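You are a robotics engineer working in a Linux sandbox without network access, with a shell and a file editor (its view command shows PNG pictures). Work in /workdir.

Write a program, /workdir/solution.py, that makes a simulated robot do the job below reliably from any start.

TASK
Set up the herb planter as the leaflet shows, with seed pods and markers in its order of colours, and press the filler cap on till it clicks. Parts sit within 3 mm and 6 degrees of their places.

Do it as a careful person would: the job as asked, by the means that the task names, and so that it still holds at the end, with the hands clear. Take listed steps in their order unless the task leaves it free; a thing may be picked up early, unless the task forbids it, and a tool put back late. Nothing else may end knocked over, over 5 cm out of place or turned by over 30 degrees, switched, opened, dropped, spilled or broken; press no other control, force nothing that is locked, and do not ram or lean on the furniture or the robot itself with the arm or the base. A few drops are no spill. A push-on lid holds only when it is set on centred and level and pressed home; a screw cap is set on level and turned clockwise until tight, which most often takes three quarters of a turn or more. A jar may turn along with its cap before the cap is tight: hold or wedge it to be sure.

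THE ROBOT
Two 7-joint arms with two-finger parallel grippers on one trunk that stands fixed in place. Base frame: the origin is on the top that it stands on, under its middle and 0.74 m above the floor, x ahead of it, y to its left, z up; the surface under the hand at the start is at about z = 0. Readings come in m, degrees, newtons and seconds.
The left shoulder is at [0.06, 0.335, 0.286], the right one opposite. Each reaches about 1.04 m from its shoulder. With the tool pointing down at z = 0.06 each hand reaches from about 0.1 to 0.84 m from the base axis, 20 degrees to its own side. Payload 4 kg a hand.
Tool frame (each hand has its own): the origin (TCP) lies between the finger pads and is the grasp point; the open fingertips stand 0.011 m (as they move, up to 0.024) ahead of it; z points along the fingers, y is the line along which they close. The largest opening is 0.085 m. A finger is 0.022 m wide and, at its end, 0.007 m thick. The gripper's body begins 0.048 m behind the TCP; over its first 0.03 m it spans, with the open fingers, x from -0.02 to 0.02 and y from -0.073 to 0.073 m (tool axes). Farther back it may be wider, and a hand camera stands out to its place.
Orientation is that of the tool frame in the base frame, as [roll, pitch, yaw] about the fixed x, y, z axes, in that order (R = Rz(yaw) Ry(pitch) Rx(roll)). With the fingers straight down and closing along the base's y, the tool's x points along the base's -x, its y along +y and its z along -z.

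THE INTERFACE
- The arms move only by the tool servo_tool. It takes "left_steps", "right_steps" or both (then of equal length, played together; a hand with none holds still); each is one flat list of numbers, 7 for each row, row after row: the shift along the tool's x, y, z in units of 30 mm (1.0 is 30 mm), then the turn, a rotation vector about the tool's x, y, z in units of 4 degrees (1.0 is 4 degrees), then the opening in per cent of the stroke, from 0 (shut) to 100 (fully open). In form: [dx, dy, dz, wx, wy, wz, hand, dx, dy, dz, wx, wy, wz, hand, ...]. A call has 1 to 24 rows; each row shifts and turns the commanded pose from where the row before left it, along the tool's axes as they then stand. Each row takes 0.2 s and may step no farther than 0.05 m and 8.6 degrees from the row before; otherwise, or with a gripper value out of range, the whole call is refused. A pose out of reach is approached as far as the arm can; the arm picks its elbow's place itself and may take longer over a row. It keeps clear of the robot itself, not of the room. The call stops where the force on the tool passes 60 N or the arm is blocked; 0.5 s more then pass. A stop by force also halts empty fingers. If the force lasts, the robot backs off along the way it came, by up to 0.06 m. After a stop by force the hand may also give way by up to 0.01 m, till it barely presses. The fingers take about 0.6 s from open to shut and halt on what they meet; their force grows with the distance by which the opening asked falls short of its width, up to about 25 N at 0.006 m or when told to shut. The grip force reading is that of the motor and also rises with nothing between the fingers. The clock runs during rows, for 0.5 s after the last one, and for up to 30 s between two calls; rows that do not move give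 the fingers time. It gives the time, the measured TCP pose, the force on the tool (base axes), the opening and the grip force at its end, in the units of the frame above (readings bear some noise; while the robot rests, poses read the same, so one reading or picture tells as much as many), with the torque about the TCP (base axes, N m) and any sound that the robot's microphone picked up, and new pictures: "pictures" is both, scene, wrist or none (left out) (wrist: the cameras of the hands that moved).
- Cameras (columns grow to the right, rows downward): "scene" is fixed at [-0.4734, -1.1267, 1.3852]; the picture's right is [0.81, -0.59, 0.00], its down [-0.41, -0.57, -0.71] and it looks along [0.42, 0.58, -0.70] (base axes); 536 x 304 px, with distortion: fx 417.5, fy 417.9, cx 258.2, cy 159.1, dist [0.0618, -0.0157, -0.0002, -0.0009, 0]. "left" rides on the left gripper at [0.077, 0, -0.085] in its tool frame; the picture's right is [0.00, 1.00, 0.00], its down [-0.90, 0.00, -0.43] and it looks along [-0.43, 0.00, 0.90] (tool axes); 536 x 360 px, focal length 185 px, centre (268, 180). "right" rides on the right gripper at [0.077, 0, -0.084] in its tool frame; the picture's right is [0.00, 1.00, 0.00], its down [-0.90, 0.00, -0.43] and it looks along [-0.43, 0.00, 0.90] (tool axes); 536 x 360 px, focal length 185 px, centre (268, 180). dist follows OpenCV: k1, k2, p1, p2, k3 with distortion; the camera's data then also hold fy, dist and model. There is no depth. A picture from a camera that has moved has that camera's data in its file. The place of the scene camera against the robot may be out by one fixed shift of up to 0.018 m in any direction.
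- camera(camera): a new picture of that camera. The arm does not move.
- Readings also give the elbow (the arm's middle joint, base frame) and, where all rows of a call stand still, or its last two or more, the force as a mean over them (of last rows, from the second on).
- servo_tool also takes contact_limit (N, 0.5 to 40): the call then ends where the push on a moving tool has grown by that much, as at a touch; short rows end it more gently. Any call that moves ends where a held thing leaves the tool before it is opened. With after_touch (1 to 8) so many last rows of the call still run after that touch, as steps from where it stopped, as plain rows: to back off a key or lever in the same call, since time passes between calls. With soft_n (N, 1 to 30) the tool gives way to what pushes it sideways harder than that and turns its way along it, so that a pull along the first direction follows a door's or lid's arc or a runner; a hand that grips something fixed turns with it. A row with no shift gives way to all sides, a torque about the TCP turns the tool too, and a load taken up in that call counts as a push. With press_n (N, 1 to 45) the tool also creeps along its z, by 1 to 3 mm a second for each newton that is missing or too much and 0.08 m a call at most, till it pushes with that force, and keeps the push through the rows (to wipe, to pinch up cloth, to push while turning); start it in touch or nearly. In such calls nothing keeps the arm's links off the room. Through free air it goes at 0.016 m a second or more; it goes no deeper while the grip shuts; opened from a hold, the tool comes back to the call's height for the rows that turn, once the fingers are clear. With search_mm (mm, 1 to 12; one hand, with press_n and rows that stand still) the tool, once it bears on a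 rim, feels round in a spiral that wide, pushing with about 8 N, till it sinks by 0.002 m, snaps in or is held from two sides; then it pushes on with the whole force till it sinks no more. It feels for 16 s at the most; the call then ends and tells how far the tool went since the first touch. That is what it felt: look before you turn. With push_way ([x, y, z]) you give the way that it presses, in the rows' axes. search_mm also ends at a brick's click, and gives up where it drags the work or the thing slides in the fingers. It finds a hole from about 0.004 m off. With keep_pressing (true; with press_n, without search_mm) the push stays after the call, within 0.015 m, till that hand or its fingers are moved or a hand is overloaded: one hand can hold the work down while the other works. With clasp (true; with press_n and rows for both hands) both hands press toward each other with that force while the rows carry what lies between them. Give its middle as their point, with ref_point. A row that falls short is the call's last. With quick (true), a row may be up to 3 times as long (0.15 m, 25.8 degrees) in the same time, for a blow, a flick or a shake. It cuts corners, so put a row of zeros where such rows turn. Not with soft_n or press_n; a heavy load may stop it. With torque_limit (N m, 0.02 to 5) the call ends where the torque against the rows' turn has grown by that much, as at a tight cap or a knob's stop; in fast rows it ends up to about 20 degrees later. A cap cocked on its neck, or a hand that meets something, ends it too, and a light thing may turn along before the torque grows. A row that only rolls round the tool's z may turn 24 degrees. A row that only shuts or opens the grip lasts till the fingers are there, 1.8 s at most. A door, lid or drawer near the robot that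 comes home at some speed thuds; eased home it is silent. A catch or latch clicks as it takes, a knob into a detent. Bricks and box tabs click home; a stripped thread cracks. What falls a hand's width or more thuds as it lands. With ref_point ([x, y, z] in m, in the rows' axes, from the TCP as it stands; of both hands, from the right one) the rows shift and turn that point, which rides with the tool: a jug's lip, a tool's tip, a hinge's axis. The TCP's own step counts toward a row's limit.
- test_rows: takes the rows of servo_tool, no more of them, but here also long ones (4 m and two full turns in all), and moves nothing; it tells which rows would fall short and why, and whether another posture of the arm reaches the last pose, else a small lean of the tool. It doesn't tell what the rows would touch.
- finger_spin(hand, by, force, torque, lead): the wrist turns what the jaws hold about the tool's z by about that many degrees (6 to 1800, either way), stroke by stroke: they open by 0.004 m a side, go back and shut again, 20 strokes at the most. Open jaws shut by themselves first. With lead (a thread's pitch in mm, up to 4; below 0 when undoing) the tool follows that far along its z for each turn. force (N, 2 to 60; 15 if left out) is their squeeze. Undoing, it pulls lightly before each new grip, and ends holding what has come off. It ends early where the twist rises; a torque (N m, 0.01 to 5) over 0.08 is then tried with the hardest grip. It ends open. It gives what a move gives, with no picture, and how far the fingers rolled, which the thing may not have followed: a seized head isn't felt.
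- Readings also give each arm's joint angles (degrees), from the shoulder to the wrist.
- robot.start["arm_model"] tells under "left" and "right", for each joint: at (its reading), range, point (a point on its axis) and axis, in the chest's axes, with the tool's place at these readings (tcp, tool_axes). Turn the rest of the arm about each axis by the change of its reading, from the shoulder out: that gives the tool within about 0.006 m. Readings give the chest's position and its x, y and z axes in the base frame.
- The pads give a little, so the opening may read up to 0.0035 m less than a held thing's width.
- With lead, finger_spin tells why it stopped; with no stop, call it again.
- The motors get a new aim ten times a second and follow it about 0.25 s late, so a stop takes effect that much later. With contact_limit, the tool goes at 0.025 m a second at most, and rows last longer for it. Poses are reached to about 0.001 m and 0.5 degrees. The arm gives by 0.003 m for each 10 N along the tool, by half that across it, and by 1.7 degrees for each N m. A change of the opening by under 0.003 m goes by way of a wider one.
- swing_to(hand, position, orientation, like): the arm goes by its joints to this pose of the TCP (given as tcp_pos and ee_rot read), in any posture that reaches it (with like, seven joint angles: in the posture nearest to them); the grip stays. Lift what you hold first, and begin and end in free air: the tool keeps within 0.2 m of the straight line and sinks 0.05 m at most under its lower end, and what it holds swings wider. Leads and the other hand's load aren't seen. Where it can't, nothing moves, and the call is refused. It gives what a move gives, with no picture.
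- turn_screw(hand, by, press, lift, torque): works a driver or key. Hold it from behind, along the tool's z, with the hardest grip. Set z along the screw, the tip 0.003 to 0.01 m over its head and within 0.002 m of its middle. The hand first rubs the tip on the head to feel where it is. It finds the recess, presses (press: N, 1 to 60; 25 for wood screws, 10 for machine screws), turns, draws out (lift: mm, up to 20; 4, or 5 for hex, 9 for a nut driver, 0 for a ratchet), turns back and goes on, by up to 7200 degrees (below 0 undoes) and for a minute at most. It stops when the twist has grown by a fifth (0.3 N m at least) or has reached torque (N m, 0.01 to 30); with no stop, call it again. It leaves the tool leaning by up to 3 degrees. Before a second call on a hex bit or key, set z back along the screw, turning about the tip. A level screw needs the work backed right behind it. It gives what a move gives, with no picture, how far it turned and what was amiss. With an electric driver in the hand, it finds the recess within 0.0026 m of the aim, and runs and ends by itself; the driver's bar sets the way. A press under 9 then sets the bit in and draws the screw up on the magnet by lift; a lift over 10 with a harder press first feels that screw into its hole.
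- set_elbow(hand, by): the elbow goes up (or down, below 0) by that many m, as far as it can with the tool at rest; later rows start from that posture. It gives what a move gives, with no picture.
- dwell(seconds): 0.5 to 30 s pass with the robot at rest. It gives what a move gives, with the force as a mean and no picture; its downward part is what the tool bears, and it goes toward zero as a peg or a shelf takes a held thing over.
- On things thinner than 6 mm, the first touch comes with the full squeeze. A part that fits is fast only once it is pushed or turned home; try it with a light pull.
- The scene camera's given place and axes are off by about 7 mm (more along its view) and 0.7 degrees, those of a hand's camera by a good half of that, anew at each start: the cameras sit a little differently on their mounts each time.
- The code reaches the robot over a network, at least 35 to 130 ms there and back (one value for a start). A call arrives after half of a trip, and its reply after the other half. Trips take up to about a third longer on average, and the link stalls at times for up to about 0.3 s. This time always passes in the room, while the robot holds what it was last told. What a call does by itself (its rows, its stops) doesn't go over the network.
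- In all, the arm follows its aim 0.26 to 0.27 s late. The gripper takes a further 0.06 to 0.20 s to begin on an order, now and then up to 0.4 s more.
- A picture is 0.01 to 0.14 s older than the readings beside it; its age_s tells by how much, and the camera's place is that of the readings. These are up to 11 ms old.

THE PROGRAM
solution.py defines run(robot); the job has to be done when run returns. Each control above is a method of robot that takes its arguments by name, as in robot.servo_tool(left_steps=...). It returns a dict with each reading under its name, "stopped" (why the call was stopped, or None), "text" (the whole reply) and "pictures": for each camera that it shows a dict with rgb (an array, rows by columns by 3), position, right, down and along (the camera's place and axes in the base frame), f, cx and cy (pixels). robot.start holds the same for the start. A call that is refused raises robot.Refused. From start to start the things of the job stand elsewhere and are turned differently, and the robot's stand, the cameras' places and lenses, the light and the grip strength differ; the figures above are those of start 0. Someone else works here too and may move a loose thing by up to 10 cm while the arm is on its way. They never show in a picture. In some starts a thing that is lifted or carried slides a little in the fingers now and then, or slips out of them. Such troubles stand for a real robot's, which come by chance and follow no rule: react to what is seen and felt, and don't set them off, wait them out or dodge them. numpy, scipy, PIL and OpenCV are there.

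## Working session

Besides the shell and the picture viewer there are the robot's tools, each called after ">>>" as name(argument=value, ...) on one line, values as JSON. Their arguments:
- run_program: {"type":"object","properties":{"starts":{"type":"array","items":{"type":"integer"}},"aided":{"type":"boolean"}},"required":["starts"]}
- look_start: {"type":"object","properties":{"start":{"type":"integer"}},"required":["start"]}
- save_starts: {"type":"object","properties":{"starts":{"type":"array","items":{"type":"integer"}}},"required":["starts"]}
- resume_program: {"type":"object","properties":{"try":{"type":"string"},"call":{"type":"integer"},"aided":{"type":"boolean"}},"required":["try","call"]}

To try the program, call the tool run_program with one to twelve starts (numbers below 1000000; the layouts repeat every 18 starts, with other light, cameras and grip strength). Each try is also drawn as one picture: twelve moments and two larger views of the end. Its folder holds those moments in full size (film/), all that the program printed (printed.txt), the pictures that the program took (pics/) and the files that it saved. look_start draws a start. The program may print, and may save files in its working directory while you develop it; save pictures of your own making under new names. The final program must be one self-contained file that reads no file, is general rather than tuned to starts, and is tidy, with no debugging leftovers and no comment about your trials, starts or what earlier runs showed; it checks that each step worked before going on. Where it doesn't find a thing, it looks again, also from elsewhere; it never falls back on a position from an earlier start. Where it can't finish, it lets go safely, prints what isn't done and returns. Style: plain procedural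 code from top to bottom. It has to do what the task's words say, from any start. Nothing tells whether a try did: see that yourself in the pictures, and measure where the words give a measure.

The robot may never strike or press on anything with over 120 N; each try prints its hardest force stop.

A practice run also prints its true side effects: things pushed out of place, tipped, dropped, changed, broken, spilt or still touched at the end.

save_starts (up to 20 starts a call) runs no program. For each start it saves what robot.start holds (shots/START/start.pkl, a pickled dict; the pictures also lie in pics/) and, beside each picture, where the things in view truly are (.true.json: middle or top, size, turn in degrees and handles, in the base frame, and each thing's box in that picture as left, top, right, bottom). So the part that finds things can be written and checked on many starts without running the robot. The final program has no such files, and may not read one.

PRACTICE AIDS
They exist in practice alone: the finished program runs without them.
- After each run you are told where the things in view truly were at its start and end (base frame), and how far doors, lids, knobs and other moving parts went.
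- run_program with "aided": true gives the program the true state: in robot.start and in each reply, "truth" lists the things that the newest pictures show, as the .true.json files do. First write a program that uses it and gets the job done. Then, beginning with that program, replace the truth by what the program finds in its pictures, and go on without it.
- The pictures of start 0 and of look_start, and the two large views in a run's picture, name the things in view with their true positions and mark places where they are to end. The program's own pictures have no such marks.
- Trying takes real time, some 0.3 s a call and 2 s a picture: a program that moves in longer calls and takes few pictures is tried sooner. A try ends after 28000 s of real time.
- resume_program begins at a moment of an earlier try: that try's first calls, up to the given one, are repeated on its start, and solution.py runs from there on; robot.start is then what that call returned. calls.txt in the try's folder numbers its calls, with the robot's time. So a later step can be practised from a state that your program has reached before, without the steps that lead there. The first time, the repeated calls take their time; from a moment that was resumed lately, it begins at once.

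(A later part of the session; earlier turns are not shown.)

```bash
cd /workdir && cat src/d_vision.py src/e_finding.py
```

```text
# ---------------------------------------------------------------- seeing

PITCH = np.radians(25.5)
CAMERA_AT = np.array([0.077, 0.0, -0.085])
CAMERA_AXES = np.array([[0, 1, 0], [-np.cos(PITCH), 0, -np.sin(PITCH)], [-np.sin(PITCH), 0, np.cos(PITCH)]]).T
# The way in which red, green and blue change from the surroundings into each tone.
CONTRAST = dict(green=(-0.6, 1, -0.5), purple=(0.3, -1.1, 0.8), yellow=(0.1, 0.7, -1.1), red=(1, -1.2, 0),
                blue=(-1, 0, 0.9), orange=(1, -0.6, -0.7), black=(-0.35, -0.35, -0.2), brown=(-0.3, -0.4, -0.2),
                white=(0, 0.3, 0.7), clear=(-1.5, 1, 0.5), tank=(-2.5, 2.3, 0.2))


def camera(w, view):
    """Place and axes of the camera that took a view: the tool's pose and the calibrated mount."""
    (p, R), mount = view['tool'], w['mount'][view['hand']]
    return p + R @ (CAMERA_AT + CAMERA_AXES @ mount[:3]), R @ CAMERA_AXES @ turn(np.degrees(mount[3:]), 1.0)


def project(view, cam, points):
    local = (points - cam[0]) @ cam[1]
    return local[..., :2] / np.maximum(local[..., 2:], 0.002) * view['focal'] + view['centre']


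def sample(image, pixels):
    pixels = np.float32(pixels)
    return np.float32(cv2.remap(image, pixels[..., 0], pixels[..., 1], cv2.INTER_LINEAR))


def finger_mask(w, view):
    """1 where the picture is not hidden by the gripper."""
    (p, R), cam = view['tool'], camera(w, view)
    sections = finger_sections(view['gap'])
    lumps = [[(x * half, side * y, z) for z, inner, outer, half in sections[k:k + 2] for x in (-1, 1) for y in (inner, outer)]
             for k in range(len(sections) - 1) for side in (-1, 1)]
    lumps.append(list(itertools.product((-0.015, 0.015), (-0.03, 0.03), (-0.05, -0.1))))
    hidden = np.zeros(view['rgb'].shape[:2], np.uint8)
    for lump in lumps:
        pixels = np.clip(project(view, cam, p + np.array(lump) @ R.T), -9000, 9000)
        cv2.fillConvexPoly(hidden, cv2.convexHull(np.int32(pixels)), 1)
    hidden[[0, -1]] = hidden[:, [0, -1]] = 1
    size = 3 if w['mount'][view['hand']].any() else 21
    return 1 - cv2.dilate(hidden, np.ones((size, size), np.uint8))


def white_balance(rgb):
    """Takes out the colour cast, from the commonest near-grey colour: that of table and walls."""
    pixels = rgb[::4, ::4].reshape(-1, 3)
    pixels = np.log(pixels[(pixels.min(1) > 45) & (pixels.max(1) < 245)])
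    casts, cast = pixels - pixels.mean(1, keepdims=True), np.array([0.04, 0.0, -0.04])
    for radius in (0.25, 0.16, 0.12):
        near = np.linalg.norm(casts - cast, axis=1) < radius
        if near.sum() > 200:
            cast = np.median(casts[near], axis=0)
    return np.uint8(np.minimum(rgb * np.float32(np.exp(-cast)) + 0.5, 255))


def make_view(w, hand, reply):
    picture = reply['pictures'][hand]
    rgb = white_balance(cv2.GaussianBlur(np.float32(picture['rgb']), (0, 0), 0.6))
    view = dict(hand=hand, tool=pose(w, hand), gap=width(w, hand), time=reply['t'], rgb=rgb, focal=picture['f'],
                centre=np.array([picture['cx'], picture['cy']]) - 0.5, blocks=obstacles_to_sight(w, hand))
    view['free'] = finger_mask(w, view)
    return view


def obstacles_to_sight(w, hand):
    far = other(hand)
    return TRUNK + [column(w, hand)] + arm_solids(w, far, *pose(w, far), w['read'][far + '_elbow'])


def look(w, hand):
    """Takes a picture with the hand at rest; those of an empty hand are kept."""
    reply = rest(w, hand, pictures='wrist')
    dump(w, hand, reply)  # DEV
    view = make_view(w, hand, reply)
    if hand not in w['held']:
        w['views'].append(view)
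    return view


def in_sight(w, view, points, but=()):
    """Which points the view shows, given the gripper, the robot and the known things in between."""
    cam = camera(w, view)
    seen = sample(view['free'], project(view, cam, points)[None])[0] > 0.99
    if seen.any():
        solids = view['blocks'] + w.get('leaflet', []) + [
            solid for thing in w['things'] if thing['kind'] != 'dome' and not any(thing is t for t in but)
            and thing.get('since', 0) <= view['time'] for solid in solids_of(thing)]
        ray = cam[0] - points[seen]
        length = np.linalg.norm(ray, axis=1)[:, None]
        reach = np.minimum(np.geomspace(0.003, 0.5, 32), length)
        seen[seen] = distance(solids, points[seen, None] + reach[..., None] * unit(ray)[:, None], 0.001).min(1) > -0.0005
    return seen


def outline(thing, view, cam):
    """Points on the edges that a thing shows to a camera, their outward normals in the picture, and their tones."""
    eye = (cam[0] - thing['p']) @ thing['R']
    parts = [part for part in SHAPES[thing['kind']] if part['tone'] or thing['kind'] == 'deck']
    hulls = []
    for part in parts:
        points = part['rings'].reshape(-1, 3)
        pixels = project(view, cam, to_world(thing, points))
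        order = cv2.convexHull(np.float32(pixels), returnPoints=False).ravel()
        order = np.r_[order, order[0]]
        sides = np.diff(pixels[order], axis=0)
        hulls.append((points[order], pixels[order[:-1]], unit(sides[:, ::-1] * [1, -1]), np.linalg.norm(sides, axis=1)))
    edges = []
    for part, (points, _, normals, lengths) in zip(parts, hulls):
        run = np.r_[0, np.cumsum(lengths)]
        count = int(np.clip(run[-1] / 2.5, 8, 130))
        at = (np.arange(count) + 0.5) / count * run[-1]
        edges.append((part, np.transpose([np.interp(at, run, points[:, k]) for k in range(3)]),
                      normals[np.searchsorted(run, at) - 1]))
    for x, y, radius in np.array(HOLES.get(thing['kind'], [])) / 1000:
        out = turn(UP, np.linspace(0, 360, int(radius * 1500) + 6, endpoint=False))[:, :, 0]
        points = [x, y, 0] + radius * out
        points[:, 2] = parts[0]['rings'][np.int32(dot(out, eye - points) * eye[2] > 0), 0, 2]
        ends = project(view, cam, to_world(thing, [points, points + 1e-4 * np.cross(UP, out)]))
        edges.append((parts[0], points, unit((ends[1] - ends[0])[:, ::-1] * [1, -1]) * np.sign(eye[2])))
    found = []
    for part, points, normals in edges:
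        if part['tone'] is None:
            continue
        pixels = project(view, cam, to_world(thing, points))
        keep = np.ones(len(points), bool)
        for rival, (_, corner, normal, _) in zip(parts, hulls):
            nearer = np.linalg.norm(rival['centre'] - eye) < np.linalg.norm(part['centre'] - eye)
            if rival is not part and (rival['tone'] in (part['tone'], None) or part['tone'] == 'clear'
                                      or nearer and rival['tone'] != 'clear'):
                keep &= ((pixels + normals) @ normal.T - dot(corner, normal)).max(1) > 0
        found.append((points[keep], normals[keep], np.tile(CONTRAST[tone_of(thing, part)], (keep.sum(), 1))))
    return [np.concatenate(each) for each in zip(*found)]


def find_edges(view, pixels, normals, contrast, reach):
    """Searches along each normal for the edge of the tone: its offset in pixels and its strength (0 to 1)."""
    steps = np.arange(-reach - 1.5, reach + 1.51, 0.5)
    along = normals[:, ::-1] * [0.8, -0.8]
    profile = sum(sample(view['rgb'], (pixels + k * along)[:, None] + steps[:, None] * normals[:, None])
                  for k in (-1, 1)) / 2
    change = profile[:, :-4] - profile[:, 4:]
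    level = (profile[:, :-4] + profile[:, 4:]).mean(-1) / 2 + 30
    slope = np.maximum(dot(change, contrast[:, None]), 0)
    strength = slope / (slope + 0.1 * level)
    steps, rows = steps[2:-2], np.arange(len(pixels))
    peak = (slope[:, 1:-1] >= slope[:, :-2]) & (slope[:, 1:-1] >= slope[:, 2:])
    best = 1 + np.argmax(peak * strength[:, 1:-1] * np.exp(-0.5 * (steps[1:-1] / reach) ** 2), axis=1)
    a, b, c = (slope[rows, best + k] for k in (-1, 0, 1))
    offset = steps[best] + 0.5 * np.clip(0.5 * (a - c) / np.minimum(a - 2 * b + c, -1e-6), -0.5, 0.5)
    return offset, strength[rows, best] * peak[rows, best - 1]


def fit(w, things, views, reaches=(4, 3, 2, 1.5), give=(10, 10, 10, 10, 10, 10), mounts=False, but=(),
        axes=np.eye(3)):
    """Moves things (and the camera mounts) till their outlines lie on the edges in the views.

    `give` is how far a thing is expected to shift (mm) and turn (degrees) along and about `axes`.
    Sets each thing's 'match', the share of its outline that was found, and 'seen', the number of points tried.
    """
    count = 6 * len(things) + 12
    prior = np.r_[np.tile(np.multiply(give, [1e-3] * 3 + [np.pi / 180] * 3), len(things)),
                  np.tile([0.004] * 3 + [0.008] * 3, 2) * (1 if mounts else 1e-5)] ** -2.0
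    moved = np.r_[np.zeros(count - 12), np.concatenate([w['mount'][hand] for hand in HANDS]) * mounts]
    models = {}
    for round_, reach in enumerate(reaches):
        normal, pull = np.diag(prior), -prior * moved
        for i, thing in enumerate(things):
            hits, centre = [], middle(thing)
            for j, view in enumerate(views):
                cam = camera(w, view)
                if round_ % 2 == 0:
                    model = outline(thing, view, cam) if ((centre - cam[0]) @ cam[1])[2] > 0.03 else None
                    seen = in_sight(w, view, to_world(thing, model[0]), [thing, *but]) if model else np.zeros(1)
                    models[i, j] = [each[seen] for each in model] if seen.sum() > 4 else None
                if models[i, j] is None:
                    continue
                points, normals, contrast = models[i, j]
                points = to_world(thing, points)
                pixels = project(view, cam, points)
                offset, strength = find_edges(view, pixels, normals, contrast, reach)
                hits.append(np.minimum(strength / 0.5, 1) * np.exp(-0.5 * (offset / 0.8) ** 2))
                depth = ((points - cam[0]) @ cam[1][:, 2])[:, None]
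                slope = np.c_[normals * view['focal'], -dot(normals, pixels - view['centre'])] @ cam[1].T / depth
                rows, k = np.zeros((len(points), count)), count - 12 + 6 * HANDS.index(view['hand'])
                rows[:, 6 * i:6 * i + 6] = np.c_[slope @ axes, np.cross(points - centre, slope) @ axes]
                rows[:, k:k + 6] = -np.c_[slope @ cam[1], np.cross(points - cam[0], slope) @ cam[1]]
                weight = strength ** 2 / (1 + (offset / (0.3 * reach)) ** 2) / 0.5
                normal += rows.T @ (rows * weight[:, None])
                pull += rows.T @ (offset * weight)
            hits = np.concatenate(hits + [[]])
            thing['match'], thing['seen'] = hits.sum() / (len(hits) + 5), len(hits)
        step = np.linalg.solve(normal, pull)
        moved += step
        for thing, change in zip(things, step.reshape(-1, 6)):
            centre, spin, axis = middle(thing), axes @ change[3:], thing['R'][:, 2]
            spin = turn(np.degrees(spin - axis * (spin @ axis) * (thing['kind'] in ROUND)), 1.0)
            thing['p'], thing['R'] = centre + axes @ change[:3] + spin @ (thing['p'] - centre), spin @ thing['R']
        if mounts:
            w['mount'].update(zip(HANDS, moved[-12:].reshape(2, 6).copy()))


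# ---------------------------------------------------------------- finding things

TABLE = (np.array([-0.12, -0.9]), np.array([0.82, 0.9]))
# Hue, its leeway and the least saturation of each colour.
HUES = dict(red=(2, 13, 0.45), orange=(22, 9, 0.68), yellow=(50, 10, 0.62), green=(102, 33, 0.42),
            blue=(217, 20, 0.42), purple=(283, 30, 0.32), tank=(140, 55, 0.12), wood=(30, 16, 0.25))


def ramp(x, low, high):
    return np.clip((x - low) / (high - low), 0, 1)


def tone_map(rgb, tone):
    """How much each pixel looks like a tone, from 0 to 1."""
    hue, saturation, value = cv2.split(cv2.cvtColor(rgb, cv2.COLOR_RGB2HSV))
    if tone == 'black':
        return ramp(value, 75, 50) * ramp(value * saturation, 24, 14)
    if tone == 'white':
        return rgb[..., 2] / 255
    if tone == 'ink':
        grey = cv2.GaussianBlur(rgb.mean(2), (0, 0), 0.8)
        return 1 - (grey + 10) / (cv2.morphologyEx(grey, cv2.MORPH_CLOSE, np.ones((25, 25), np.uint8)) + 10)
    if tone == 'ring':
        ridge = cv2.morphologyEx(rgb[..., 2], cv2.MORPH_TOPHAT, np.ones((7, 7), np.uint8))
        return ramp(ridge / (value + 20), 0.02, 0.16)
    centre, leeway, least = HUES[tone]
    return (ramp(abs((hue - centre + 180) % 360 - 180), leeway * 1.25, leeway * 0.75)
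            * ramp(saturation, least - 0.06, least + 0.06) * ramp(value, 15, 35))


def toned(view, tone):
    if tone not in view:
        view[tone] = np.uint8(255 * np.clip(tone_map(np.float32(view['rgb']), tone), 0, 1))
    return view[tone]


def agreement(w, views, tone, points, sights=None):
    """How far the views that show these points (rows, columns, 3) agree that they have the tone."""
    total, weight = np.zeros((2,) + points.shape[:2], np.float32)
    for view, sight in zip(views, sights or itertools.repeat(1)):
        if np.any(sight):
            pixels = project(view, camera(w, view), points)
            shown = sample(view['free'], pixels) * sight
            total += sample(toned(view, tone), pixels) * shown / 255
            weight += shown
    return total / (weight + 0.3)


def grid(area, step, z):
    x, y = np.meshgrid(*[np.arange(a, b, step) for a, b in zip(*area)], indexing='ij')
    return np.float32(np.dstack([x, y, np.full_like(x, z)]))


def floor_at(w, points):
    """The height that loose parts rest on at these places: the table's, or the deck's once it is in the tank."""
    deck = known(w, 'deck')
    if not deck or 'seat' not in deck:
        return np.zeros(points.shape[:-1])
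    return (abs((points - deck['p']) @ deck['R'][:, :2]) < (0.146, 0.06)).all(-1) * (LEDGE + DECK_TOP) / 1000


def terrain(w, area, step, z):
    cells = grid(area, step, z)
    cells[..., 2] += floor_at(w, cells)
    return cells


def sights_of(w, views, area, step, z):
    """For each view, which cells of a grid it shows."""
    coarse, size = terrain(w, area, 0.015, z), grid(area, step, z).shape[1::-1]
    return [cv2.resize(np.float32(in_sight(w, view, coarse.reshape(-1, 3))).reshape(coarse.shape[:2]), size) for view in views]


def find_large(w, views, kind, area=TABLE):
    """The tank or the deck, by its shape from above."""
    plate = SHAPES[kind][0]
    z, (length, breadth) = plate['rings'][1, 0, 2], plate['rings'][1].max(0)[:2]
    floor = FLOORS[1] * 0.7 * (kind == 'deck')
    cells = grid(area, 0.004, z + floor)
    seen = agreement(w, views, plate['tone'], cells, sights_of(w, views, area, 0.004, z + floor))
    seen = np.pad(seen, 42, mode='edge')
    around, found = grid(([-0.168] * 2, [0.17] * 2), 0.004, 0), []
    for yaw in range(0, 180, 3):
        x, y, _ = (around @ turn(UP, yaw)).transpose(2, 0, 1)
        outside = np.maximum(abs(x) - length, abs(y) - breadth)
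        inside = outside < 0
        for hole_x, _, radius in np.array(HOLES.get(kind, [])[:4]) / 1000:
            inside &= np.hypot(x - hole_x, y) > radius
        counted = (outside < 0.008) if kind == 'deck' else (abs(outside) < 0.02)
        kernel = np.float32(counted * (inside - inside[counted].mean()))
        score = cv2.matchTemplate(seen, kernel, cv2.TM_CCORR) / (kernel ** 2).sum()
        best = np.unravel_index(score.argmax(), score.shape)
        found.append((score[best], yaw, np.r_[cells[best][:2], floor]))
    _, yaw, p = max(found, key=lambda each: each[0])
    trials = [new_thing(kind, p, turn(UP, yaw - half)) for half in ((0, 180) if kind == 'deck' else (180,))]
    for trial in trials:
        fit(w, [trial], views, (8, 6, 4, 3), give=(10, 10, 3, 2, 2, 5))
    return max(trials, key=lambda trial: trial['match'])


def views_of(w, views, point, count, but=()):
    """The nearest views that show a point."""
    near = sorted(views, key=lambda view: np.linalg.norm(camera(w, view)[0] - point))
    return list(itertools.islice((view for view in near if in_sight(w, view, point[None], but)[0]), count))


def lowest(thing):
    return to_world(thing, corners(thing['kind']))[:, 2].min()


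def highest(thing):
    return to_world(thing, corners(thing['kind']))[:, 2].max()


def resting(kind, fallen):
    """The orientations in which a loose part can stand, or lie."""
    if fallen:
        return [turn(UP, yaw) @ turn([1, 0, 0], LYING[kind]) for yaw in range(0, 360, 30)] + [turn([1, 0, 0], 180)]
    return [turn(UP, -yaw) for yaw in range(0, 1 if kind in ROUND else 180, 30)]


def ground(w, thing, views):
    """Sets a part that all but rests on the table or a board exactly on it, and fits it again."""
    floor = min(FLOORS, key=lambda z: abs(z - lowest(thing)))
    rest = min((0, LYING.get(thing['kind'], 0), 180), key=lambda degrees: abs(degrees - tilt(thing)))
    if abs(lowest(thing) - floor) < 0.004 and abs(tilt(thing) - rest) < dict(deck=0, dome=5).get(thing['kind'], 9):
        trial, centre = dict(thing), middle(thing)
        trial['R'] = turn(unit(np.cross(UP, thing['R'][:, 2])), rest - tilt(thing)) @ thing['R']
        trial['p'] = thing['p'] + centre - middle(trial)
        trial['p'][2] += floor - lowest(trial)
        fit(w, [trial], views, (2, 1.5), give=(5, 5, 0.01, 0.01, 0.01, 10), but=[thing])
        if trial['match'] > thing['match'] - 0.08:
            thing.update(trial)


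def spots(w, views, tone, area, sights):
    """Places at which the views agree on a tone, the clearest first."""
    heights = (0.004, 0.012) if tone == 'ring' else (0.008, 0.02, 0.038, 0.062)
    cells = np.array([terrain(w, area, 0.0025, z) for z in heights])
    layers = np.array([agreement(w, views, tone, layer, sights) for layer in cells])
    if tone == 'ring':
        radius = np.linalg.norm(grid(([-0.035] * 2, [0.036] * 2), 0.0025, 0), axis=2)
        ring, beside = np.exp(-((radius - 0.0227) / 0.002) ** 2), np.exp(-((abs(radius - 0.0227) - 0.007) / 0.002) ** 2)
        layers = np.array([cv2.filter2D(layer, -1, ring / ring.sum() - beside / beside.sum()) for layer in layers])
    else:
        layers = ndimage.gaussian_filter(layers, (0, 1, 1) if tone in COLOURS + ('orange', 'blue') else (0, 5, 5))
    wide = ndimage.gaussian_filter(layers, (0, 3, 3)) * 0.3 * (tone != 'ring') + layers
    peaks = (wide == ndimage.maximum_filter(wide, (9, 15, 15))) & (layers > (0.14 if tone == 'ring' else 0.25))
    log('spots', tone, np.round(np.sort(layers[peaks])[::-1], 2))  # DEV
    return np.float64(cells[peaks][np.argsort(-wide[peaks])][:10])


def centred(w, views, tone, spot, z):
    """The middle of the patch of a tone near a spot, at a height."""
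    cells = grid((spot[:2] - 0.04, spot[:2] + 0.04), 0.002, z)
    seen = agreement(w, views, tone, cells) ** 3 + 1e-6
    for _ in range(3 * (tone != 'ring')):
        weight = seen * (np.linalg.norm((cells - spot)[..., :2], axis=2) < 0.026)
        spot = np.tensordot(weight, cells, 2) / (weight.sum() + 1e-9)
    return spot[:2]


def identify(w, views, spot, kinds, tone):
    """The part, of these kinds, whose outline fits best at a spot."""
    views, floor, trials = views_of(w, views, spot, 6), floor_at(w, spot), []
    for fallen in (False, True):
        for kind in kinds:
            for R in resting(kind, fallen):
                trial = new_thing(kind, np.zeros(3), R, tone if tone in COLOURS else None)
                mark = middle(trial) if kind == 'cup' else to_world(trial, SHAPES[kind][0]['centre'])
                z = floor + 0.004 - lowest(trial)
                if abs(z + mark[2] - spot[2]) < 0.045:
                    trial['p'] = np.r_[centred(w, views, tone, spot, z + mark[2]) - mark[:2], z]
                    fit(w, [trial], views[:3], (6, 4, 2), give=(6, 6, 3, 4, 4, 15))
                    trials.append(trial)
        for trial in sorted(trials, key=lambda trial: -trial['match'])[:3]:
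            fit(w, [trial], views, (3, 2, 1.5, 1.5), give=(5, 5, 3, 6, 6, 10))
            trial['sure'] = trial['match'] * (-0.006 - floor / 2 < lowest(trial) - floor < 0.016 + floor / 3)
        best = max(trials, key=lambda trial: trial.get('sure', 0), default={})
        if best.get('sure', 0) > (0.5 if tone == 'ring' else 0.75):
            break
    log('   spot', spot, best and name(best), best.get('sure', 0), best.get('seen'), best and round(tilt(best)))  # DEV
    if best.get('sure', 0) < 0.5:
        return None
    best['since'] = min(view['time'] for view in views)
    ground(w, best, views)
    return best


def missing(w):
    """Kind and colour of each small part that has not been found."""
    wanted = (list(itertools.product(('pod', 'marker'), COLOURS)) + [('cap', None), ('gauge', None)]
              + [('cup', None), ('dome', None)] * 4)
    for thing in w['things']:
        if (thing['kind'], thing['colour']) in wanted:
            wanted.remove((thing['kind'], thing['colour']))
    return wanted


def find_parts(w, views, area):
    """Adds to the known things the missing parts that the views show within an area."""
    area = np.maximum(area[0], w['table'][0]), np.minimum(area[1], w['table'][1])
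    sights, marks = sights_of(w, views, area, 0.0025, 0.03), dict(cap='blue', gauge='orange', cup='black', dome='ring')
    for tone in dict.fromkeys(colour or marks[kind] for kind, colour in missing(w)):
        colour, found = tone if tone in COLOURS else None, []
        kinds = [kind for kind, own in dict.fromkeys(missing(w)) if (own or marks[kind]) == tone]
        for spot in spots(w, views, tone, area, sights):
            taken = [thing for thing in found if thing['sure'] > (0.58 if tone == 'ring' else 0.7)]
            if all(sum(thing['kind'] == kind for thing in taken) >= missing(w).count((kind, colour)) for kind in kinds):
                break
            if distance([solid for thing in w['things'] + taken for solid in solids_of(thing)], spot) > 0:
                found += filter(None, [identify(w, views, spot, kinds, tone)])
        for thing in sorted(found, key=lambda thing: -thing['sure']):
            others = [solid for known in w['things'] for solid in solids_of(known)]
            if (thing['kind'], colour) in missing(w) and distance(others, middle(thing)) > 0.001:
                w['things'].append(thing)
```

```bash
cd /workdir && cat src/f_room.py src/g_looking.py
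```

```text
# ---------------------------------------------------------------- the leaflet and the walls

# The printed sheet in mm from the middle of its lower edge: its size, the frame of the view from above, and the
# three rows of drawn parts (pods of step 6, finished planter, view from above) that give the order of colours.
TABLE_DEPTH = 0.78
SHEET, FRAME = (420, 300), ((19, 11), (183, 79))
SWATCHES = [[(-74, 152), (-59, 147), (-41, 140), (-26, 135)], [(-142, 72), (-122, 64), (-97, 55), (-77, 47)],
            [(38, 22), (76, 22), (124, 22), (162, 22)]]


def sheet_pose(tank, back, yaw, lean):
    axes = tank['R'] @ turn(UP, yaw) @ turn([1, 0, 0], 90 - lean)
    return to_world(tank, [0, back / 1000, 0]), axes


def flattened(w, views, p, R, step, image):
    """What the views that face a sheet show on it: their pictures, and where each one counts."""
    points, pictures, counts = p + grid(([-0.3, -0.01], [0.3, 0.31]), step, 0) @ R.T, [], []
    for view in views:
        cam = camera(w, view)
        if unit(cam[0] - points.mean((0, 1))) @ R[:, 2] > 0.45:
            pixels = project(view, cam, points)
            pictures.append(sample(image(view), pixels))
            counts.append(sample(view['free'], pixels))
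    return np.array(pictures), np.array(counts)


def find_leaflet(w, views, tank):
    """The leaflet's pose: the plane behind the tank on which the views agree, and the printed frame on it."""
    def discord(guess):
        ink, counts = flattened(w, views, *sheet_pose(tank, *guess), 0.006, lambda view: toned(view, 'ink'))
        if len(ink) < 2:
            return 0
        ink = (ink / 255 - 0.17) * counts
        squares = (ink ** 2).sum(0)
        return -(ink.sum(0) ** 2 - squares).sum() / ((squares * (counts.sum(0) - 1).clip(0)).sum() + 1)
    guess = min(itertools.product(range(110, 300, 8), (0,), (20, 30, 40)), key=discord)
    plane = minimize(discord, guess, method='Nelder-Mead', options=dict(
        initial_simplex=guess + np.vstack([np.zeros(3), np.diag([5, 3, 4])]), xatol=0.3, fatol=0.01))
    if plane.fun > -0.45:
        return None
    p, R = sheet_pose(tank, *plane.x)
    ink, counts = flattened(w, views, p, R, 0.001, lambda view: toned(view, 'ink'))
    ink = np.float32((ink * counts).sum(0) / (counts.sum(0) + 0.01))
    frame = np.zeros(np.subtract(*FRAME[::-1]) + 13, np.float32)
    frame[5:-5, 5:-5], frame[8:-8, 8:-8] = 1, 0
    frame = cv2.GaussianBlur(frame, (0, 0), 1) - cv2.GaussianBlur(frame, (0, 0), 3)
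    score = cv2.matchTemplate(ink[:, :130], frame, cv2.TM_CCORR)
    shift = np.array(np.unravel_index(score.argmax(), score.shape)) + 6 - (300, 10) - FRAME[0]
    return p + R[:, :2] @ shift / 1000, R


def read_order(w, views, p, R):
    """The colours from left to right as the leaflet shows them; None where it is too unclear."""
    pictures, counts = flattened(w, views, p, R, 0.001, lambda view: view['rgb'])
    sheet = np.log((pictures * counts[..., None]).sum(0) / (counts.sum(0)[..., None] + 0.01) + 15)
    sheet -= sheet.mean(2, keepdims=True)
    likeness = np.zeros((4, 4))
    for row in SWATCHES:
        for place, (u, v) in enumerate(np.add(row, (300, 10))):
            tint = sheet[u - 3:u + 4, v - 2:v + 3].mean((0, 1)) - np.median(sheet[u - 20:u + 21, v - 10:v + 21], (0, 1))
            likeness[place] += unit(np.array(TINTS)) @ tint / (np.linalg.norm(tint) + 0.05)
    orders = sorted(itertools.permutations(range(4)), key=lambda order: -likeness[range(4), order].sum())
    best, second = (likeness[range(4), order].sum() for order in orders[:2])
    log('order', orders[0], best, second)  # DEV
    return [COLOURS[k] for k in orders[0]] if best > 5 and best - second > 1 else None


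def find_bounds(w, views, tank):
    """The free table top: between the dark lines of the back wall, the left wall and the next bench."""
    x, y, _ = tank['p']
    area = np.array([0.0, y - 0.9]), np.array([x + 0.6, y + 0.9])
    cells = grid(area, 0.004, 0)
    sights = sights_of(w, views, area, 0.004, 0)
    ink, seen = agreement(w, views, 'ink', cells, sights), np.sum(sights, 0) > 0.8
    xs, ys = cells[:, 0, 0], cells[0, :, 1]

    def darkness_of(rows, counted):
        return np.array([np.percentile(row[keep], 33) if keep.sum() > 30 else 0 for row, keep in zip(rows, counted)])
    across = darkness_of(ink, seen & (abs(abs(ys - y) - 0.42) < 0.17)) * (xs > x + 0.22)
    along = darkness_of(ink.T, seen.T & (xs < x + 0.33))
    along -= ndimage.median_filter(along, 21)
    lines = [(xs, across), (ys, along * (ys > y + 0.45)), (ys, along * (ys < y - 0.45))]
    log('bounds', [round(float(darkness.max()), 2) for _, darkness in lines])  # DEV
    return [float(places[darkness.argmax()]) if darkness.max() > 0.04 else None for places, darkness in lines]


def furnish(w, leaflet, bounds):
    """Enters the table, the walls, the next bench and the leaflet with its stand as things to keep clear of."""
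    (p, R), (back, left, right), (across, high) = leaflet, bounds, np.divide(SHEET, 2000)
    w['table'] = np.array([back - TABLE_DEPTH, right]), np.array([back, left])
    w['sheet'] = leaflet
    w['leaflet'] = [(p + R @ [0, high, -0.004], R, np.array([across, high, 0.004]), 0.0)]
    w['room'] = [half_space([0, 0, 0], UP), half_space([back - 0.004, 0, 0], [-1, 0, 0]),
                 half_space([0, left - 0.004, 0], [0, -1, 0]),
                 (p + R @ [0, high, -0.1], R, np.array([across, high, 0.1]), 0.0),
                 (np.array([0.3, right - 0.53, 0.0]), np.eye(3), np.array([0.6, 0.5, 0.12]), 0.0)]




def flat_places(w, views):
    """Places on the table or on a board that are well clear of edges and of the holders of markers and gauge."""
    cells, sights = grid(w['table'], 0.01, 0), sights_of(w, views, w['table'], 0.01, 0.004)
    wood, seen = agreement(w, views, 'wood', cells, sights) > 0.4, np.sum(sights, 0) > 0.5
    flat = ndimage.minimum_filter(wood & seen, 9) | ndimage.minimum_filter(~wood & seen, 9, mode='constant')
    cells[wood, 2] = FLOORS[1]
    holders = [rod(thing['p'] - 0.02 * UP, thing['p'] + 0.02 * UP, 0.03) for thing in w['things']
               if thing['kind'] in ('marker', 'gauge')]
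    return np.float64(cells[::2, ::2][(flat & (distance(holders, cells) > 0.05))[::2, ::2]])
# ---------------------------------------------------------------- looking round

def ring_pose(w, hand, bearing, radius, z, lean=0, roll=180):
    """Tool poses given by their bearing and distance from the shoulder."""
    radius, z = np.asarray(radius)[..., None], np.asarray(z)[..., None]
    p = w['arm'][hand]['shoulder'] * [1, 1, 0] + turn(UP, bearing)[..., 0] * radius + UP * z
    return p, pointing_down(np.add(bearing, roll), lean)


def free_poses(w, hand, room, *choices):
    """Those of all the ring poses made from these choices that the hand can take with room to spare."""
    p, R = ring_pose(w, hand, *np.transpose(list(itertools.product(*choices))))
    keep = ease(w, hand, p, R) > 6
    p, R, solids = p[keep], R[keep], obstacles(w, hand, parked=True) + [half_space(UP * CRUISE, UP)]
    keep = clearance(w, hand, p, R, OPEN, solids) > room
    return p[keep], R[keep]


def choose_parking(w):
    """For each hand, a pose as far out to its own side as the room allows."""
    bearings = dict(left=range(55, -30, -5), right=range(-55, 30, 5))
    poses = {hand: free_poses(w, hand, 0.02, bearings[hand], [0.33], [0.34]) for hand in HANDS}
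    w['park'] = {hand: (p[0], R[0]) if len(p) else pose(w, hand) for hand, (p, R) in poses.items()}


def park(w, hand):
    """Takes a hand out of the other's way; tells whether it got there."""
    return not w['park'] or is_at(w, hand, *w['park'][hand]) or travel(w, hand, *w['park'][hand])


def sight_lines(view, cam, points):
    """The directions from points to one or more cameras, and what each look is worth (0 to 1)."""
    rays = cam[0] - points
    shown = sample(view['free'], project(view, cam, points).reshape(-1, len(points), 2)).reshape(rays.shape[:-1])
    return unit(rays), shown * ramp(np.linalg.norm(rays, axis=-1), 0.5, 0.22) * ramp(unit(rays)[..., 2], 0.35, 0.6)


def survey(w, points, wanted, views=(), hands=HANDS, most=10):
    """Takes pictures till each point has been seen well `wanted` times, from different sides; gives the views."""
    views, need, earlier = list(views), np.full(len(points), float(wanted)), []

    def worth(directions, quality):
        for old, old_quality in earlier:
            quality = quality * (1 - old_quality * ramp(dot(directions, old), 0.88, 0.99))
        return np.minimum(quality, need)

    def count(view):
        directions, quality = sight_lines(view, camera(w, view), points)
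        inside = [thing for thing in w['things'] if distance(solids_of(thing), points).max() < 0.004]
        need[:] -= worth(directions, quality * (0.2 + 0.8 * in_sight(w, view, points, inside)))
        earlier.append((directions, quality))
    for view in views:
        count(view)
    for hand in sorted(hands, key=lambda hand: abs(w['arm'][hand]['shoulder'][1] - points[:, 1].mean())):
        if hand in w['held'] or need.mean() < 0.05:
            continue
        p, R = free_poses(w, hand, 0.02, range(-100, 101, 15), (0.22, 0.31, 0.41, 0.52), (0.18, 0.27), (-25, 0, 25),
                          (75, 125, 180, 235, 285))
        lens = dict(next(view for view in w['views'] if view['hand'] == hand), tool=pose(w, hand), gap=OPEN)
        lens['free'] = finger_mask(w, lens)
        places, axes = camera(w, dict(lens, tool=(p, R)))
        lines, fresh = sight_lines(lens, (places[:, None], axes), points), np.ones(len(p))
        for _ in range(most):
            gain, here = worth(*lines).sum(1) * fresh, pose(w, hand)
            if gain.max(initial=0) < 0.3 + 0.03 * len(points):
                break
            best = np.argmax(gain / (1 + np.linalg.norm(p - here[0], axis=1) + angle(R[..., 0], here[1][:, 0]) / 300))
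            fresh[best], w['gap'][hand] = 0, OPEN
            if park(w, other(hand)) and travel(w, hand, p[best], R[best]):
                views.append(look(w, hand))
                count(views[-1])
    log('survey', len(points), 'views', len(views), 'need', need.mean())  # DEV
    return views


def table_points(w, area):
    area = np.maximum(area[0], w['table'][0]), np.minimum(area[1], w['table'][1])
    points = terrain(w, area, 0.045, 0.03).reshape(-1, 3)
    return np.float64(points[distance(w['room'][1:] + TRUNK + [column(w, hand) for hand in HANDS], points) > 0.015])


def first_look(w):
    """From high up, finds the tank, the leaflet and the walls; tells whether all of them were found."""
    w['room'] = [half_space(UP * CRUISE, UP), half_space([0.62, 0, 0], [-1, 0, 0]),
                 half_space([0, max(0.45, pose(w, 'left')[0][1] + 0.09), 0], [0, -1, 0])]
    w['views'] = [make_view(w, hand, w['robot'].start) for hand in HANDS]
    rounds = [[(42, 0.46, 0.3, 35, 318), (20, 0.37, 0.3, 30, 310), (50, 0.4, 0.32, -25), (15, 0.4, 0.32, -25),
               (-25, 0.4, 0.32, -25), (-50, 0.28, 0.28), (-10, 0.28, 0.28), (35, 0.28, 0.28), (70, 0.28, 0.28)],
              [(60, 0.5, 0.33, -25), (55, 0.42, 0.3, 30, 300), (35, 0.42, 0.33, -25), (0, 0.42, 0.33, -25)]]
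    for poses in rounds:
        for ring in poses:
            if travel(w, 'right', *ring_pose(w, 'right', *ring)):
                look(w, 'right')
        w['things'] = []
        tank = find_large(w, w['views'], 'tank')
        w['things'] = [tank]
        calibrate(w, [tank], w['views'])
        leaflet, bounds = find_leaflet(w, w['views'], tank), find_bounds(w, w['views'], tank)
        if tank['match'] > 0.6 and leaflet and None not in bounds:
            furnish(w, leaflet, bounds)
            choose_parking(w)
            return True
    return False


def level(thing, z):
    thing['p'], thing['R'] = np.r_[middle(thing)[:2], z], turn(unit(np.cross(thing['R'][:, 2], UP)), tilt(thing)) @ thing['R']


def calibrate(w, things, views):
    """Fits the large parts together with the places of the cameras on the hands."""
    fit(w, things, views, (8, 6, 5, 4, 3, 2, 1.5, 1.5), give=(10, 10, 3, 2, 2, 5), mounts=True)
    level(known(w, 'tank'), 0)
    for view in w['views']:
        view['free'] = finger_mask(w, view)
    log('calibrate', [(t['kind'], np.round(t['p'], 4).tolist(), round(tilt(t), 1), round(float(t['match']), 2)) for t in things], *[np.round(m * 1000, 1) for m in w['mount'].values()])  # DEV


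def colour_order(w):
    """Reads the order of colours from the leaflet, from closer up where it is unclear."""
    p, R = w['sheet']
    for wanted in (2, 4, 0):
        order = read_order(w, w['views'], p, R)
        if order or not wanted:
            return order
        survey(w, p + np.c_[np.concatenate(SWATCHES), np.full(12, 5)] @ R.T / 1000, wanted, most=wanted)


def points_on(thing):
    return to_world(thing, SHAPES[thing['kind']][0]['rings'][1, ::8] * [0.8, 0.8, 1])


def find_deck(w, views):
    deck = find_large(w, views, 'deck', w['table'])
    fit(w, [deck], views, give=(3, 3, 3, 2, 2, 2))
    deck['since'] = min(view['time'] for view in views)
    w['things'] += [deck] * int(deck['match'] > 0.55)


def take_stock(w):
    """Looks over the whole table, calibrates both hand cameras on tank and deck, and finds the parts."""
    tank = known(w, 'tank')
    survey(w, table_points(w, w['table']), 2.2, w['views'])
    for hand in HANDS:
        survey(w, points_on(tank), 3, [view for view in w['views'] if view['hand'] == hand], [hand], 4)
    calibrate(w, [tank], w['views'])
    find_deck(w, w['views'])
    calibrate(w, w['things'], w['views'])
    find_parts(w, w['views'], w['table'])
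    w['flat'] = flat_places(w, w['views'])
    audit(w)  # DEV


def search(w, near=None, views=()):
    """Looks for the missing parts: round a place first, then all over the table."""
    reach = 0.15 if known(w, 'deck') else 0.26
    for area in [w['table']] if near is None else [(near[:2] - reach, near[:2] + reach), w['table']]:
        if known(w, 'deck') and not missing(w):
            return
        views = survey(w, table_points(w, area), 2.2, views)
        if views and not known(w, 'deck'):
            find_deck(w, views)
        if views:
            find_parts(w, views, area)
        audit(w)  # DEV


def refit(w, thing, views, give=(3, 3, 1, 1, 1, 3)):
    """A copy of a thing, fitted to these views; None if they don't show it near its place."""
    trial = dict(thing)
    fit(w, [trial], views, (5, 3, 2, 1.5), give=give, but=[thing])
    thing['seen'] = trial['seen']
    log('   refit', name(thing), len(views), 'match %.2f %d' % (trial['match'], trial['seen']), np.round((middle(trial) - middle(thing)) * 1000, 1), 'tilt %.0f' % tilt(trial)) if trial['match'] < 0.6 or len(views) > 1 or 'seat' in thing else 0  # DEV
    near = np.linalg.norm(middle(trial) - middle(thing)) < 0.008
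    return trial if near and trial['match'] > (0.35 if thing['kind'] == 'dome' else 0.45) else None


def look_again(w, things):
    """Takes a closer look at parts that seem to have moved, and searches for those that have."""
    now = w['read']['t']
    views = survey(w, np.concatenate([points_on(thing) for thing in things]), 2, most=3)
    gone = []
    for thing in things:
        found = refit(w, thing, views_of(w, views, middle(thing), 4, [thing]), (4, 4, 3, 5, 5, 5))
        if found and found['match'] > 0.5:
            thing.update(found, since=now)
            ground(w, thing, views)
        else:
            gone.append(thing)
            log('GONE', name(thing), thing['p'])  # DEV
    for thing in gone:
        forget(w, thing)
    if gone:
        search(w, gone[0]['p'], views)


def check_parts(w, view, target):
    """Fits the target anew in a view; gives the parts near it, itself included, that aren't where they were."""
    doubtful = []
    for thing in w['things']:
        if thing['kind'] == 'tank' or 'seat' in thing or np.linalg.norm(thing['p'] - target['p']) > 0.2:
            continue
        found = refit(w, thing, [view])
        clear = thing['seen'] > 25 and np.linalg.norm(camera(w, view)[0] - thing['p']) < 0.32
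        if not found and (clear or thing is target):
            doubtful.append(thing)
            log('DOUBT', name(thing), thing['p'])  # DEV
        elif thing is target:
            if np.linalg.norm(middle(found) - middle(thing)) > 0.003:
                thing['since'] = view['time']
            recent = [each for each in w['views'] if each['time'] >= thing['since']]
            views = views_of(w, recent, middle(thing), 4, [thing]) or [view]
            thing.update(p=found['p'], R=found['R'])
            fit(w, [thing], views, (2, 1.5), give=(3, 3, 2, 2, 2, 3))
            ground(w, thing, views)
    return doubtful
```

```bash
cd /workdir && cat src/h_planning.py
```

```text
# ---------------------------------------------------------------- planning

# Angles between the fingers and a part's axis: 0 takes it from its top, 90 from the side, 180 from its foot.
LEANS = (0, 10, 20, 30, 40, 45, 50, 60, 70, 80, 90, 120, 135, 150)
FULL_MARKS = 1.7


def seat_pose(base, kind, column_x):
    """Where a part's foot and axes are to end on its base: the tank for the deck, the deck for the others."""
    x, y, z, _ = SEATS[kind]
    return to_world(base, np.divide([column_x if x is None else x, y, z], 1000)), base['R'].copy()


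def base_of(w, kind):
    return known(w, 'tank' if kind == 'deck' else 'deck')


def seated(w, kind):
    return [thing for thing in w['things'] if thing['kind'] == kind and 'seat' in thing]


def open_seats(w, thing):
    """The seats that are free for a part: column, foot and axes."""
    kind = thing['kind']
    columns = [COLUMNS[w['order'].index(thing['colour'])]] if thing['colour'] else COLUMNS[:STEPS[kind]]
    taken = [each['seat'] for each in seated(w, kind)]
    return [(x, *seat_pose(base_of(w, kind), kind, x)) for x in columns if x not in taken]


def laid(thing, place, R):
    """A copy of a part that rests at a place with these axes."""
    trial = dict(thing, p=np.zeros(3), R=R)
    trial['p'] = place - np.r_[middle(trial)[:2], lowest(trial)]
    return trial


def hold_for(kind, spin, lean, across, lying):
    """A part's foot and axes in the tool frame, for fingers that are spun about its axis and lean against it.

    The pads' deepest corner stays short of the part's limit, and off its axis by so much that the pads get a long
    hold and, where the part lies before or after, keep off the table.
    """
    low, top, inverted = GRIPS[kind][1] / 1000, corners(kind)[:, 2].max(), abs(lean) > 90
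    side, slope = 1 if lean >= 0 else -1, 180 - abs(lean) if inverted else abs(lean)
    off = max(0.011 * (1 - slope / 45), -0.006)
    if lying:
        part = laid(new_thing(kind, np.zeros(3), np.eye(3)), np.zeros(3), turn([1, 0, 0], LYING[kind]))
        off = max(off, 0.022 * np.cos(np.radians(slope)) - to_world(part, UP * top)[2] + 0.0012)
        low = min(low, top - 0.007 - max(off, 0) * np.tan(np.radians(min(slope, 80))))
    R = pointing_down(spin, side * slope)
    corner = -side * turn(UP, spin)[:, 0] * off + UP * (0.004 if inverted else low)
    foot = R.T @ (R @ [side * 0.011, 0, fingertip(across)] - corner)
    return (foot + R[2] * top, R.T @ turn([1, 0, 0], 180)) if inverted else (foot, R.T)


def tool_pose(p, R, hold):
    """The tool's pose with the held part at (p, R); R may be a stack."""
    axes = R @ hold[1].T
    return p - axes @ hold[0], axes


def lifted(p, R, gap, load=None, least=0.02):
    """The poses straight above at which the hand and its load are at cruising height."""
    points = hand_points(gap)[0] if load is None else np.vstack([hand_points(gap)[0], load])
    return p + UP * np.maximum(CRUISE + 0.014 - p[..., 2] - (R[..., 2, :] @ points.T).min(-1), least)[..., None]


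def slant_cost(degrees):
    return abs(degrees) / 140 + 0.7 * ramp(abs(degrees), 40, 65)


def rate(w, hand, p, R, gaps, solids, load):
    """How good tool poses are to go straight down to and up from; minus infinity where they won't do."""
    top, slant = lifted(p, R, gaps[0], load), angle(R[..., 2], -UP)
    slack = np.minimum(ease(w, hand, p, R), ease(w, hand, top, R))
    room = np.where((slack > 0) & (slant < 70), 0.008, 0)
    for at, gap, carried in ((p, gaps[1], None), (p, gaps[0], None), (p + UP * 0.012, gaps[1], None),
                             (p + UP * 0.036, gaps[1], None), (top, gaps[1], load)):
        some = room > 0.0004
        if some.any():
            room[some] = np.minimum(room[some], clearance(w, hand, at[some], R[some], gap, solids, carried))
    score = np.where(room > 0.0004, np.sqrt(ramp(room, 0, 0.008)) + 0.7 * ramp(slack, 0, 20), -np.inf)
    for failed_hand, failed_p, failed_R in w['failed']:
        alike = (np.linalg.norm(p - failed_p, axis=1) < 0.02) & (angle(R[..., 0], failed_R[:, 0]) < 25)
        score -= 1.0 * alike * (failed_hand == hand)
    return score - slant_cost(slant) - 2 * abs(R[:, 2, 1])


def best_setting(w, hand, thing, hold, across, p, R):
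    """The best way to set a held part down at (p, R), or so that it looks the same: its score and the part's axes."""
    spins = np.arange(0, 360, 15 if thing['kind'] in ROUND else 180 if thing['kind'] == 'marker' else 360)
    axes = R @ turn(UP, spins)
    score = rate(w, hand, *tool_pose(p, axes, hold), (across, across + 0.008), obstacles(w, hand, thing, True),
                 points_in_hand(thing['kind'], hold)) - 0.5 * (spins > 0) * (thing['kind'] == 'marker')
    return score.max(), axes[score.argmax()]


def grasps(w, thing, hand, lean, lying):
    """Yields the ways in which a hand can pick a part up at this lean: the best spin for each opening."""
    kind = thing['kind']
    across = GRIPS[kind][0] / 1000 if abs(lean) <= 90 else 2 * corners(kind)[:, 0].max() - 0.0005
    sides = dict(deck=[(90, across, 0), (270, across, 0)],
                 marker=[(0, across, 0), (180, across, 0), (90, 0.0315, 0.4), (270, 0.0315, 0.4)]).get(kind, [(0, across, 0)])
    axes = thing['R'] @ turn(UP, np.arange(0, 360, 15 if kind in ROUND else 360))
    solids = obstacles(w, hand, thing, True) + [half_space(UP * max(0, lowest(thing) - 0.0005), UP)]
    for spin, across, cost in sides:
        hold = hold_for(kind, spin, lean, across, lying)
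        p, R = tool_pose(thing['p'], axes, hold)
        for spare, narrow in ((0.026, 0), (0.012, 0.3)):
            gap = min(across + spare, OPEN)
            score = rate(w, hand, p, R, (across, gap), solids, points_in_hand(kind, hold)) - cost - narrow
            if score.max() > -np.inf:
                yield dict(score=score.max(), hand=hand, thing=thing, hold=hold, across=across, gap=gap,
                           spin=thing['R'].T @ axes[score.argmax()], lean=lean)
            if score.max() > 1.3 - cost - slant_cost(tilt(thing) - abs(lean)):
                break


def plan_move(w, tasks):
    """The best grasp for one of the tasks, each a part and its goals (column, foot, axes); 'total' is its score."""
    options, best = [], dict(total=-np.inf)
    for lean, (thing, goals) in itertools.product(LEANS, tasks):
        tilts = np.array([tilt(thing), angle(goals[0][2][:, 2], UP)])
        if abs(tilts - lean).max() < 68:
            options += [(slant_cost(tilts - lean), hand, signed, thing, goals, (abs(tilts - 90) < 45).any())
                        for hand in HANDS for signed in dict.fromkeys((lean, -lean))]
    options.sort(key=lambda option: option[0].sum() + 0.05 * is_at(w, option[1], *w['park'][option[1]]))
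    for costs, hand, lean, thing, goals, lying in options:
        if best['total'] > 2 * FULL_MARKS - 0.25 - costs.sum():
            break
        for grasp in grasps(w, thing, hand, lean, lying and thing['kind'] in LYING):
            for goal in goals:
                if grasp['score'] + FULL_MARKS - costs[1] > best['total'] + 0.15:
                    total = grasp['score'] + best_setting(w, hand, thing, grasp['hold'], grasp['across'], *goal[1:])[0]
                    if total > best['total']:
                        best = dict(grasp, total=total, goal=goal)
    return best


def neighbours(w, thing):
    others = [solid for each in w['things'] if each is not thing for solid in solids_of(each)]
    return others + w['room'][1:] + TRUNK + [column(w, hand) for hand in HANDS]


def free_places(w, thing):
    """A few flat places with room round them at a handy distance from a shoulder, and that shoulder's bearing."""
    room, places = distance(neighbours(w, thing), w['flat'] + 0.02 * UP, 0.3), []
    for hand in HANDS:
        out = (w['flat'] - w['arm'][hand]['shoulder'])[:, :2]
        score = np.where(room > 0.05, np.minimum(room, 0.14) - 0.4 * abs(np.linalg.norm(out, axis=1) - 0.42), -np.inf)
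        for _ in range(3):
            if score.max(initial=-np.inf) > -np.inf:
                best = score.argmax()
                places.append((score[best], w['flat'][best], np.degrees(np.arctan2(*out[best, ::-1]))))
                score[np.linalg.norm(w['flat'] - w['flat'][best], axis=1) < 0.1] = -np.inf
    return [place[1:] for place in sorted(places, key=lambda place: -place[0])]


def stopovers(w, thing, lying):
    """Copies of a part that stand or lie at free places. Markers and gauge don't stand without their holders."""
    kind = thing['kind']
    if kind == 'deck' if lying else kind in ('marker', 'gauge'):
        return []
    yaws = (-90, -45, -135, 0, 180) if lying else (0,) if kind in ROUND else (0, 90, 180, 270)
    stops = [laid(thing, place, turn(UP, bearing + yaw) @ turn([1, 0, 0], LYING[kind] if lying else 0))
             for place, bearing in free_places(w, thing) for yaw in yaws]
    return [stop for stop in stops if distance(neighbours(w, thing), points_in_hand(kind, (stop['p'], stop['R']))).min() > 0.015]


def plan_step(w, things):
    """The next move for one of these parts: to its seat, or to a stopover from which the seat is easier to reach."""
    best = plan_move(w, [(thing, open_seats(w, thing)) for thing in things])
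    worth = best['total']
    for lying, thing in itertools.product((False, True), things):
        for stop in stopovers(w, thing, lying) if worth < (1.1 if lying else 1.6) else []:
            first = plan_move(w, [(thing, [(None, stop['p'], stop['R'])])])
            value = first['total'] - 0.3 - 0.4 * lying - 0.3 * thing.get('moves', 0)
            if value > worth:
                onward = [open_seats(w, thing)]
                if lying and thing['kind'] not in ('marker', 'gauge'):
                    onward.append([(None, np.r_[middle(stop)[:2], lowest(stop)], np.eye(3))])
                second = plan_move(w, [(stop, goals) for goals in onward])['total']
                value = -np.logaddexp(-4 * value, -4 * second) / 4
            if value > worth:
                best, worth = first, value
            if worth > (1.3 if lying else 1.6):
                break
    return best if 'goal' in best else None
```

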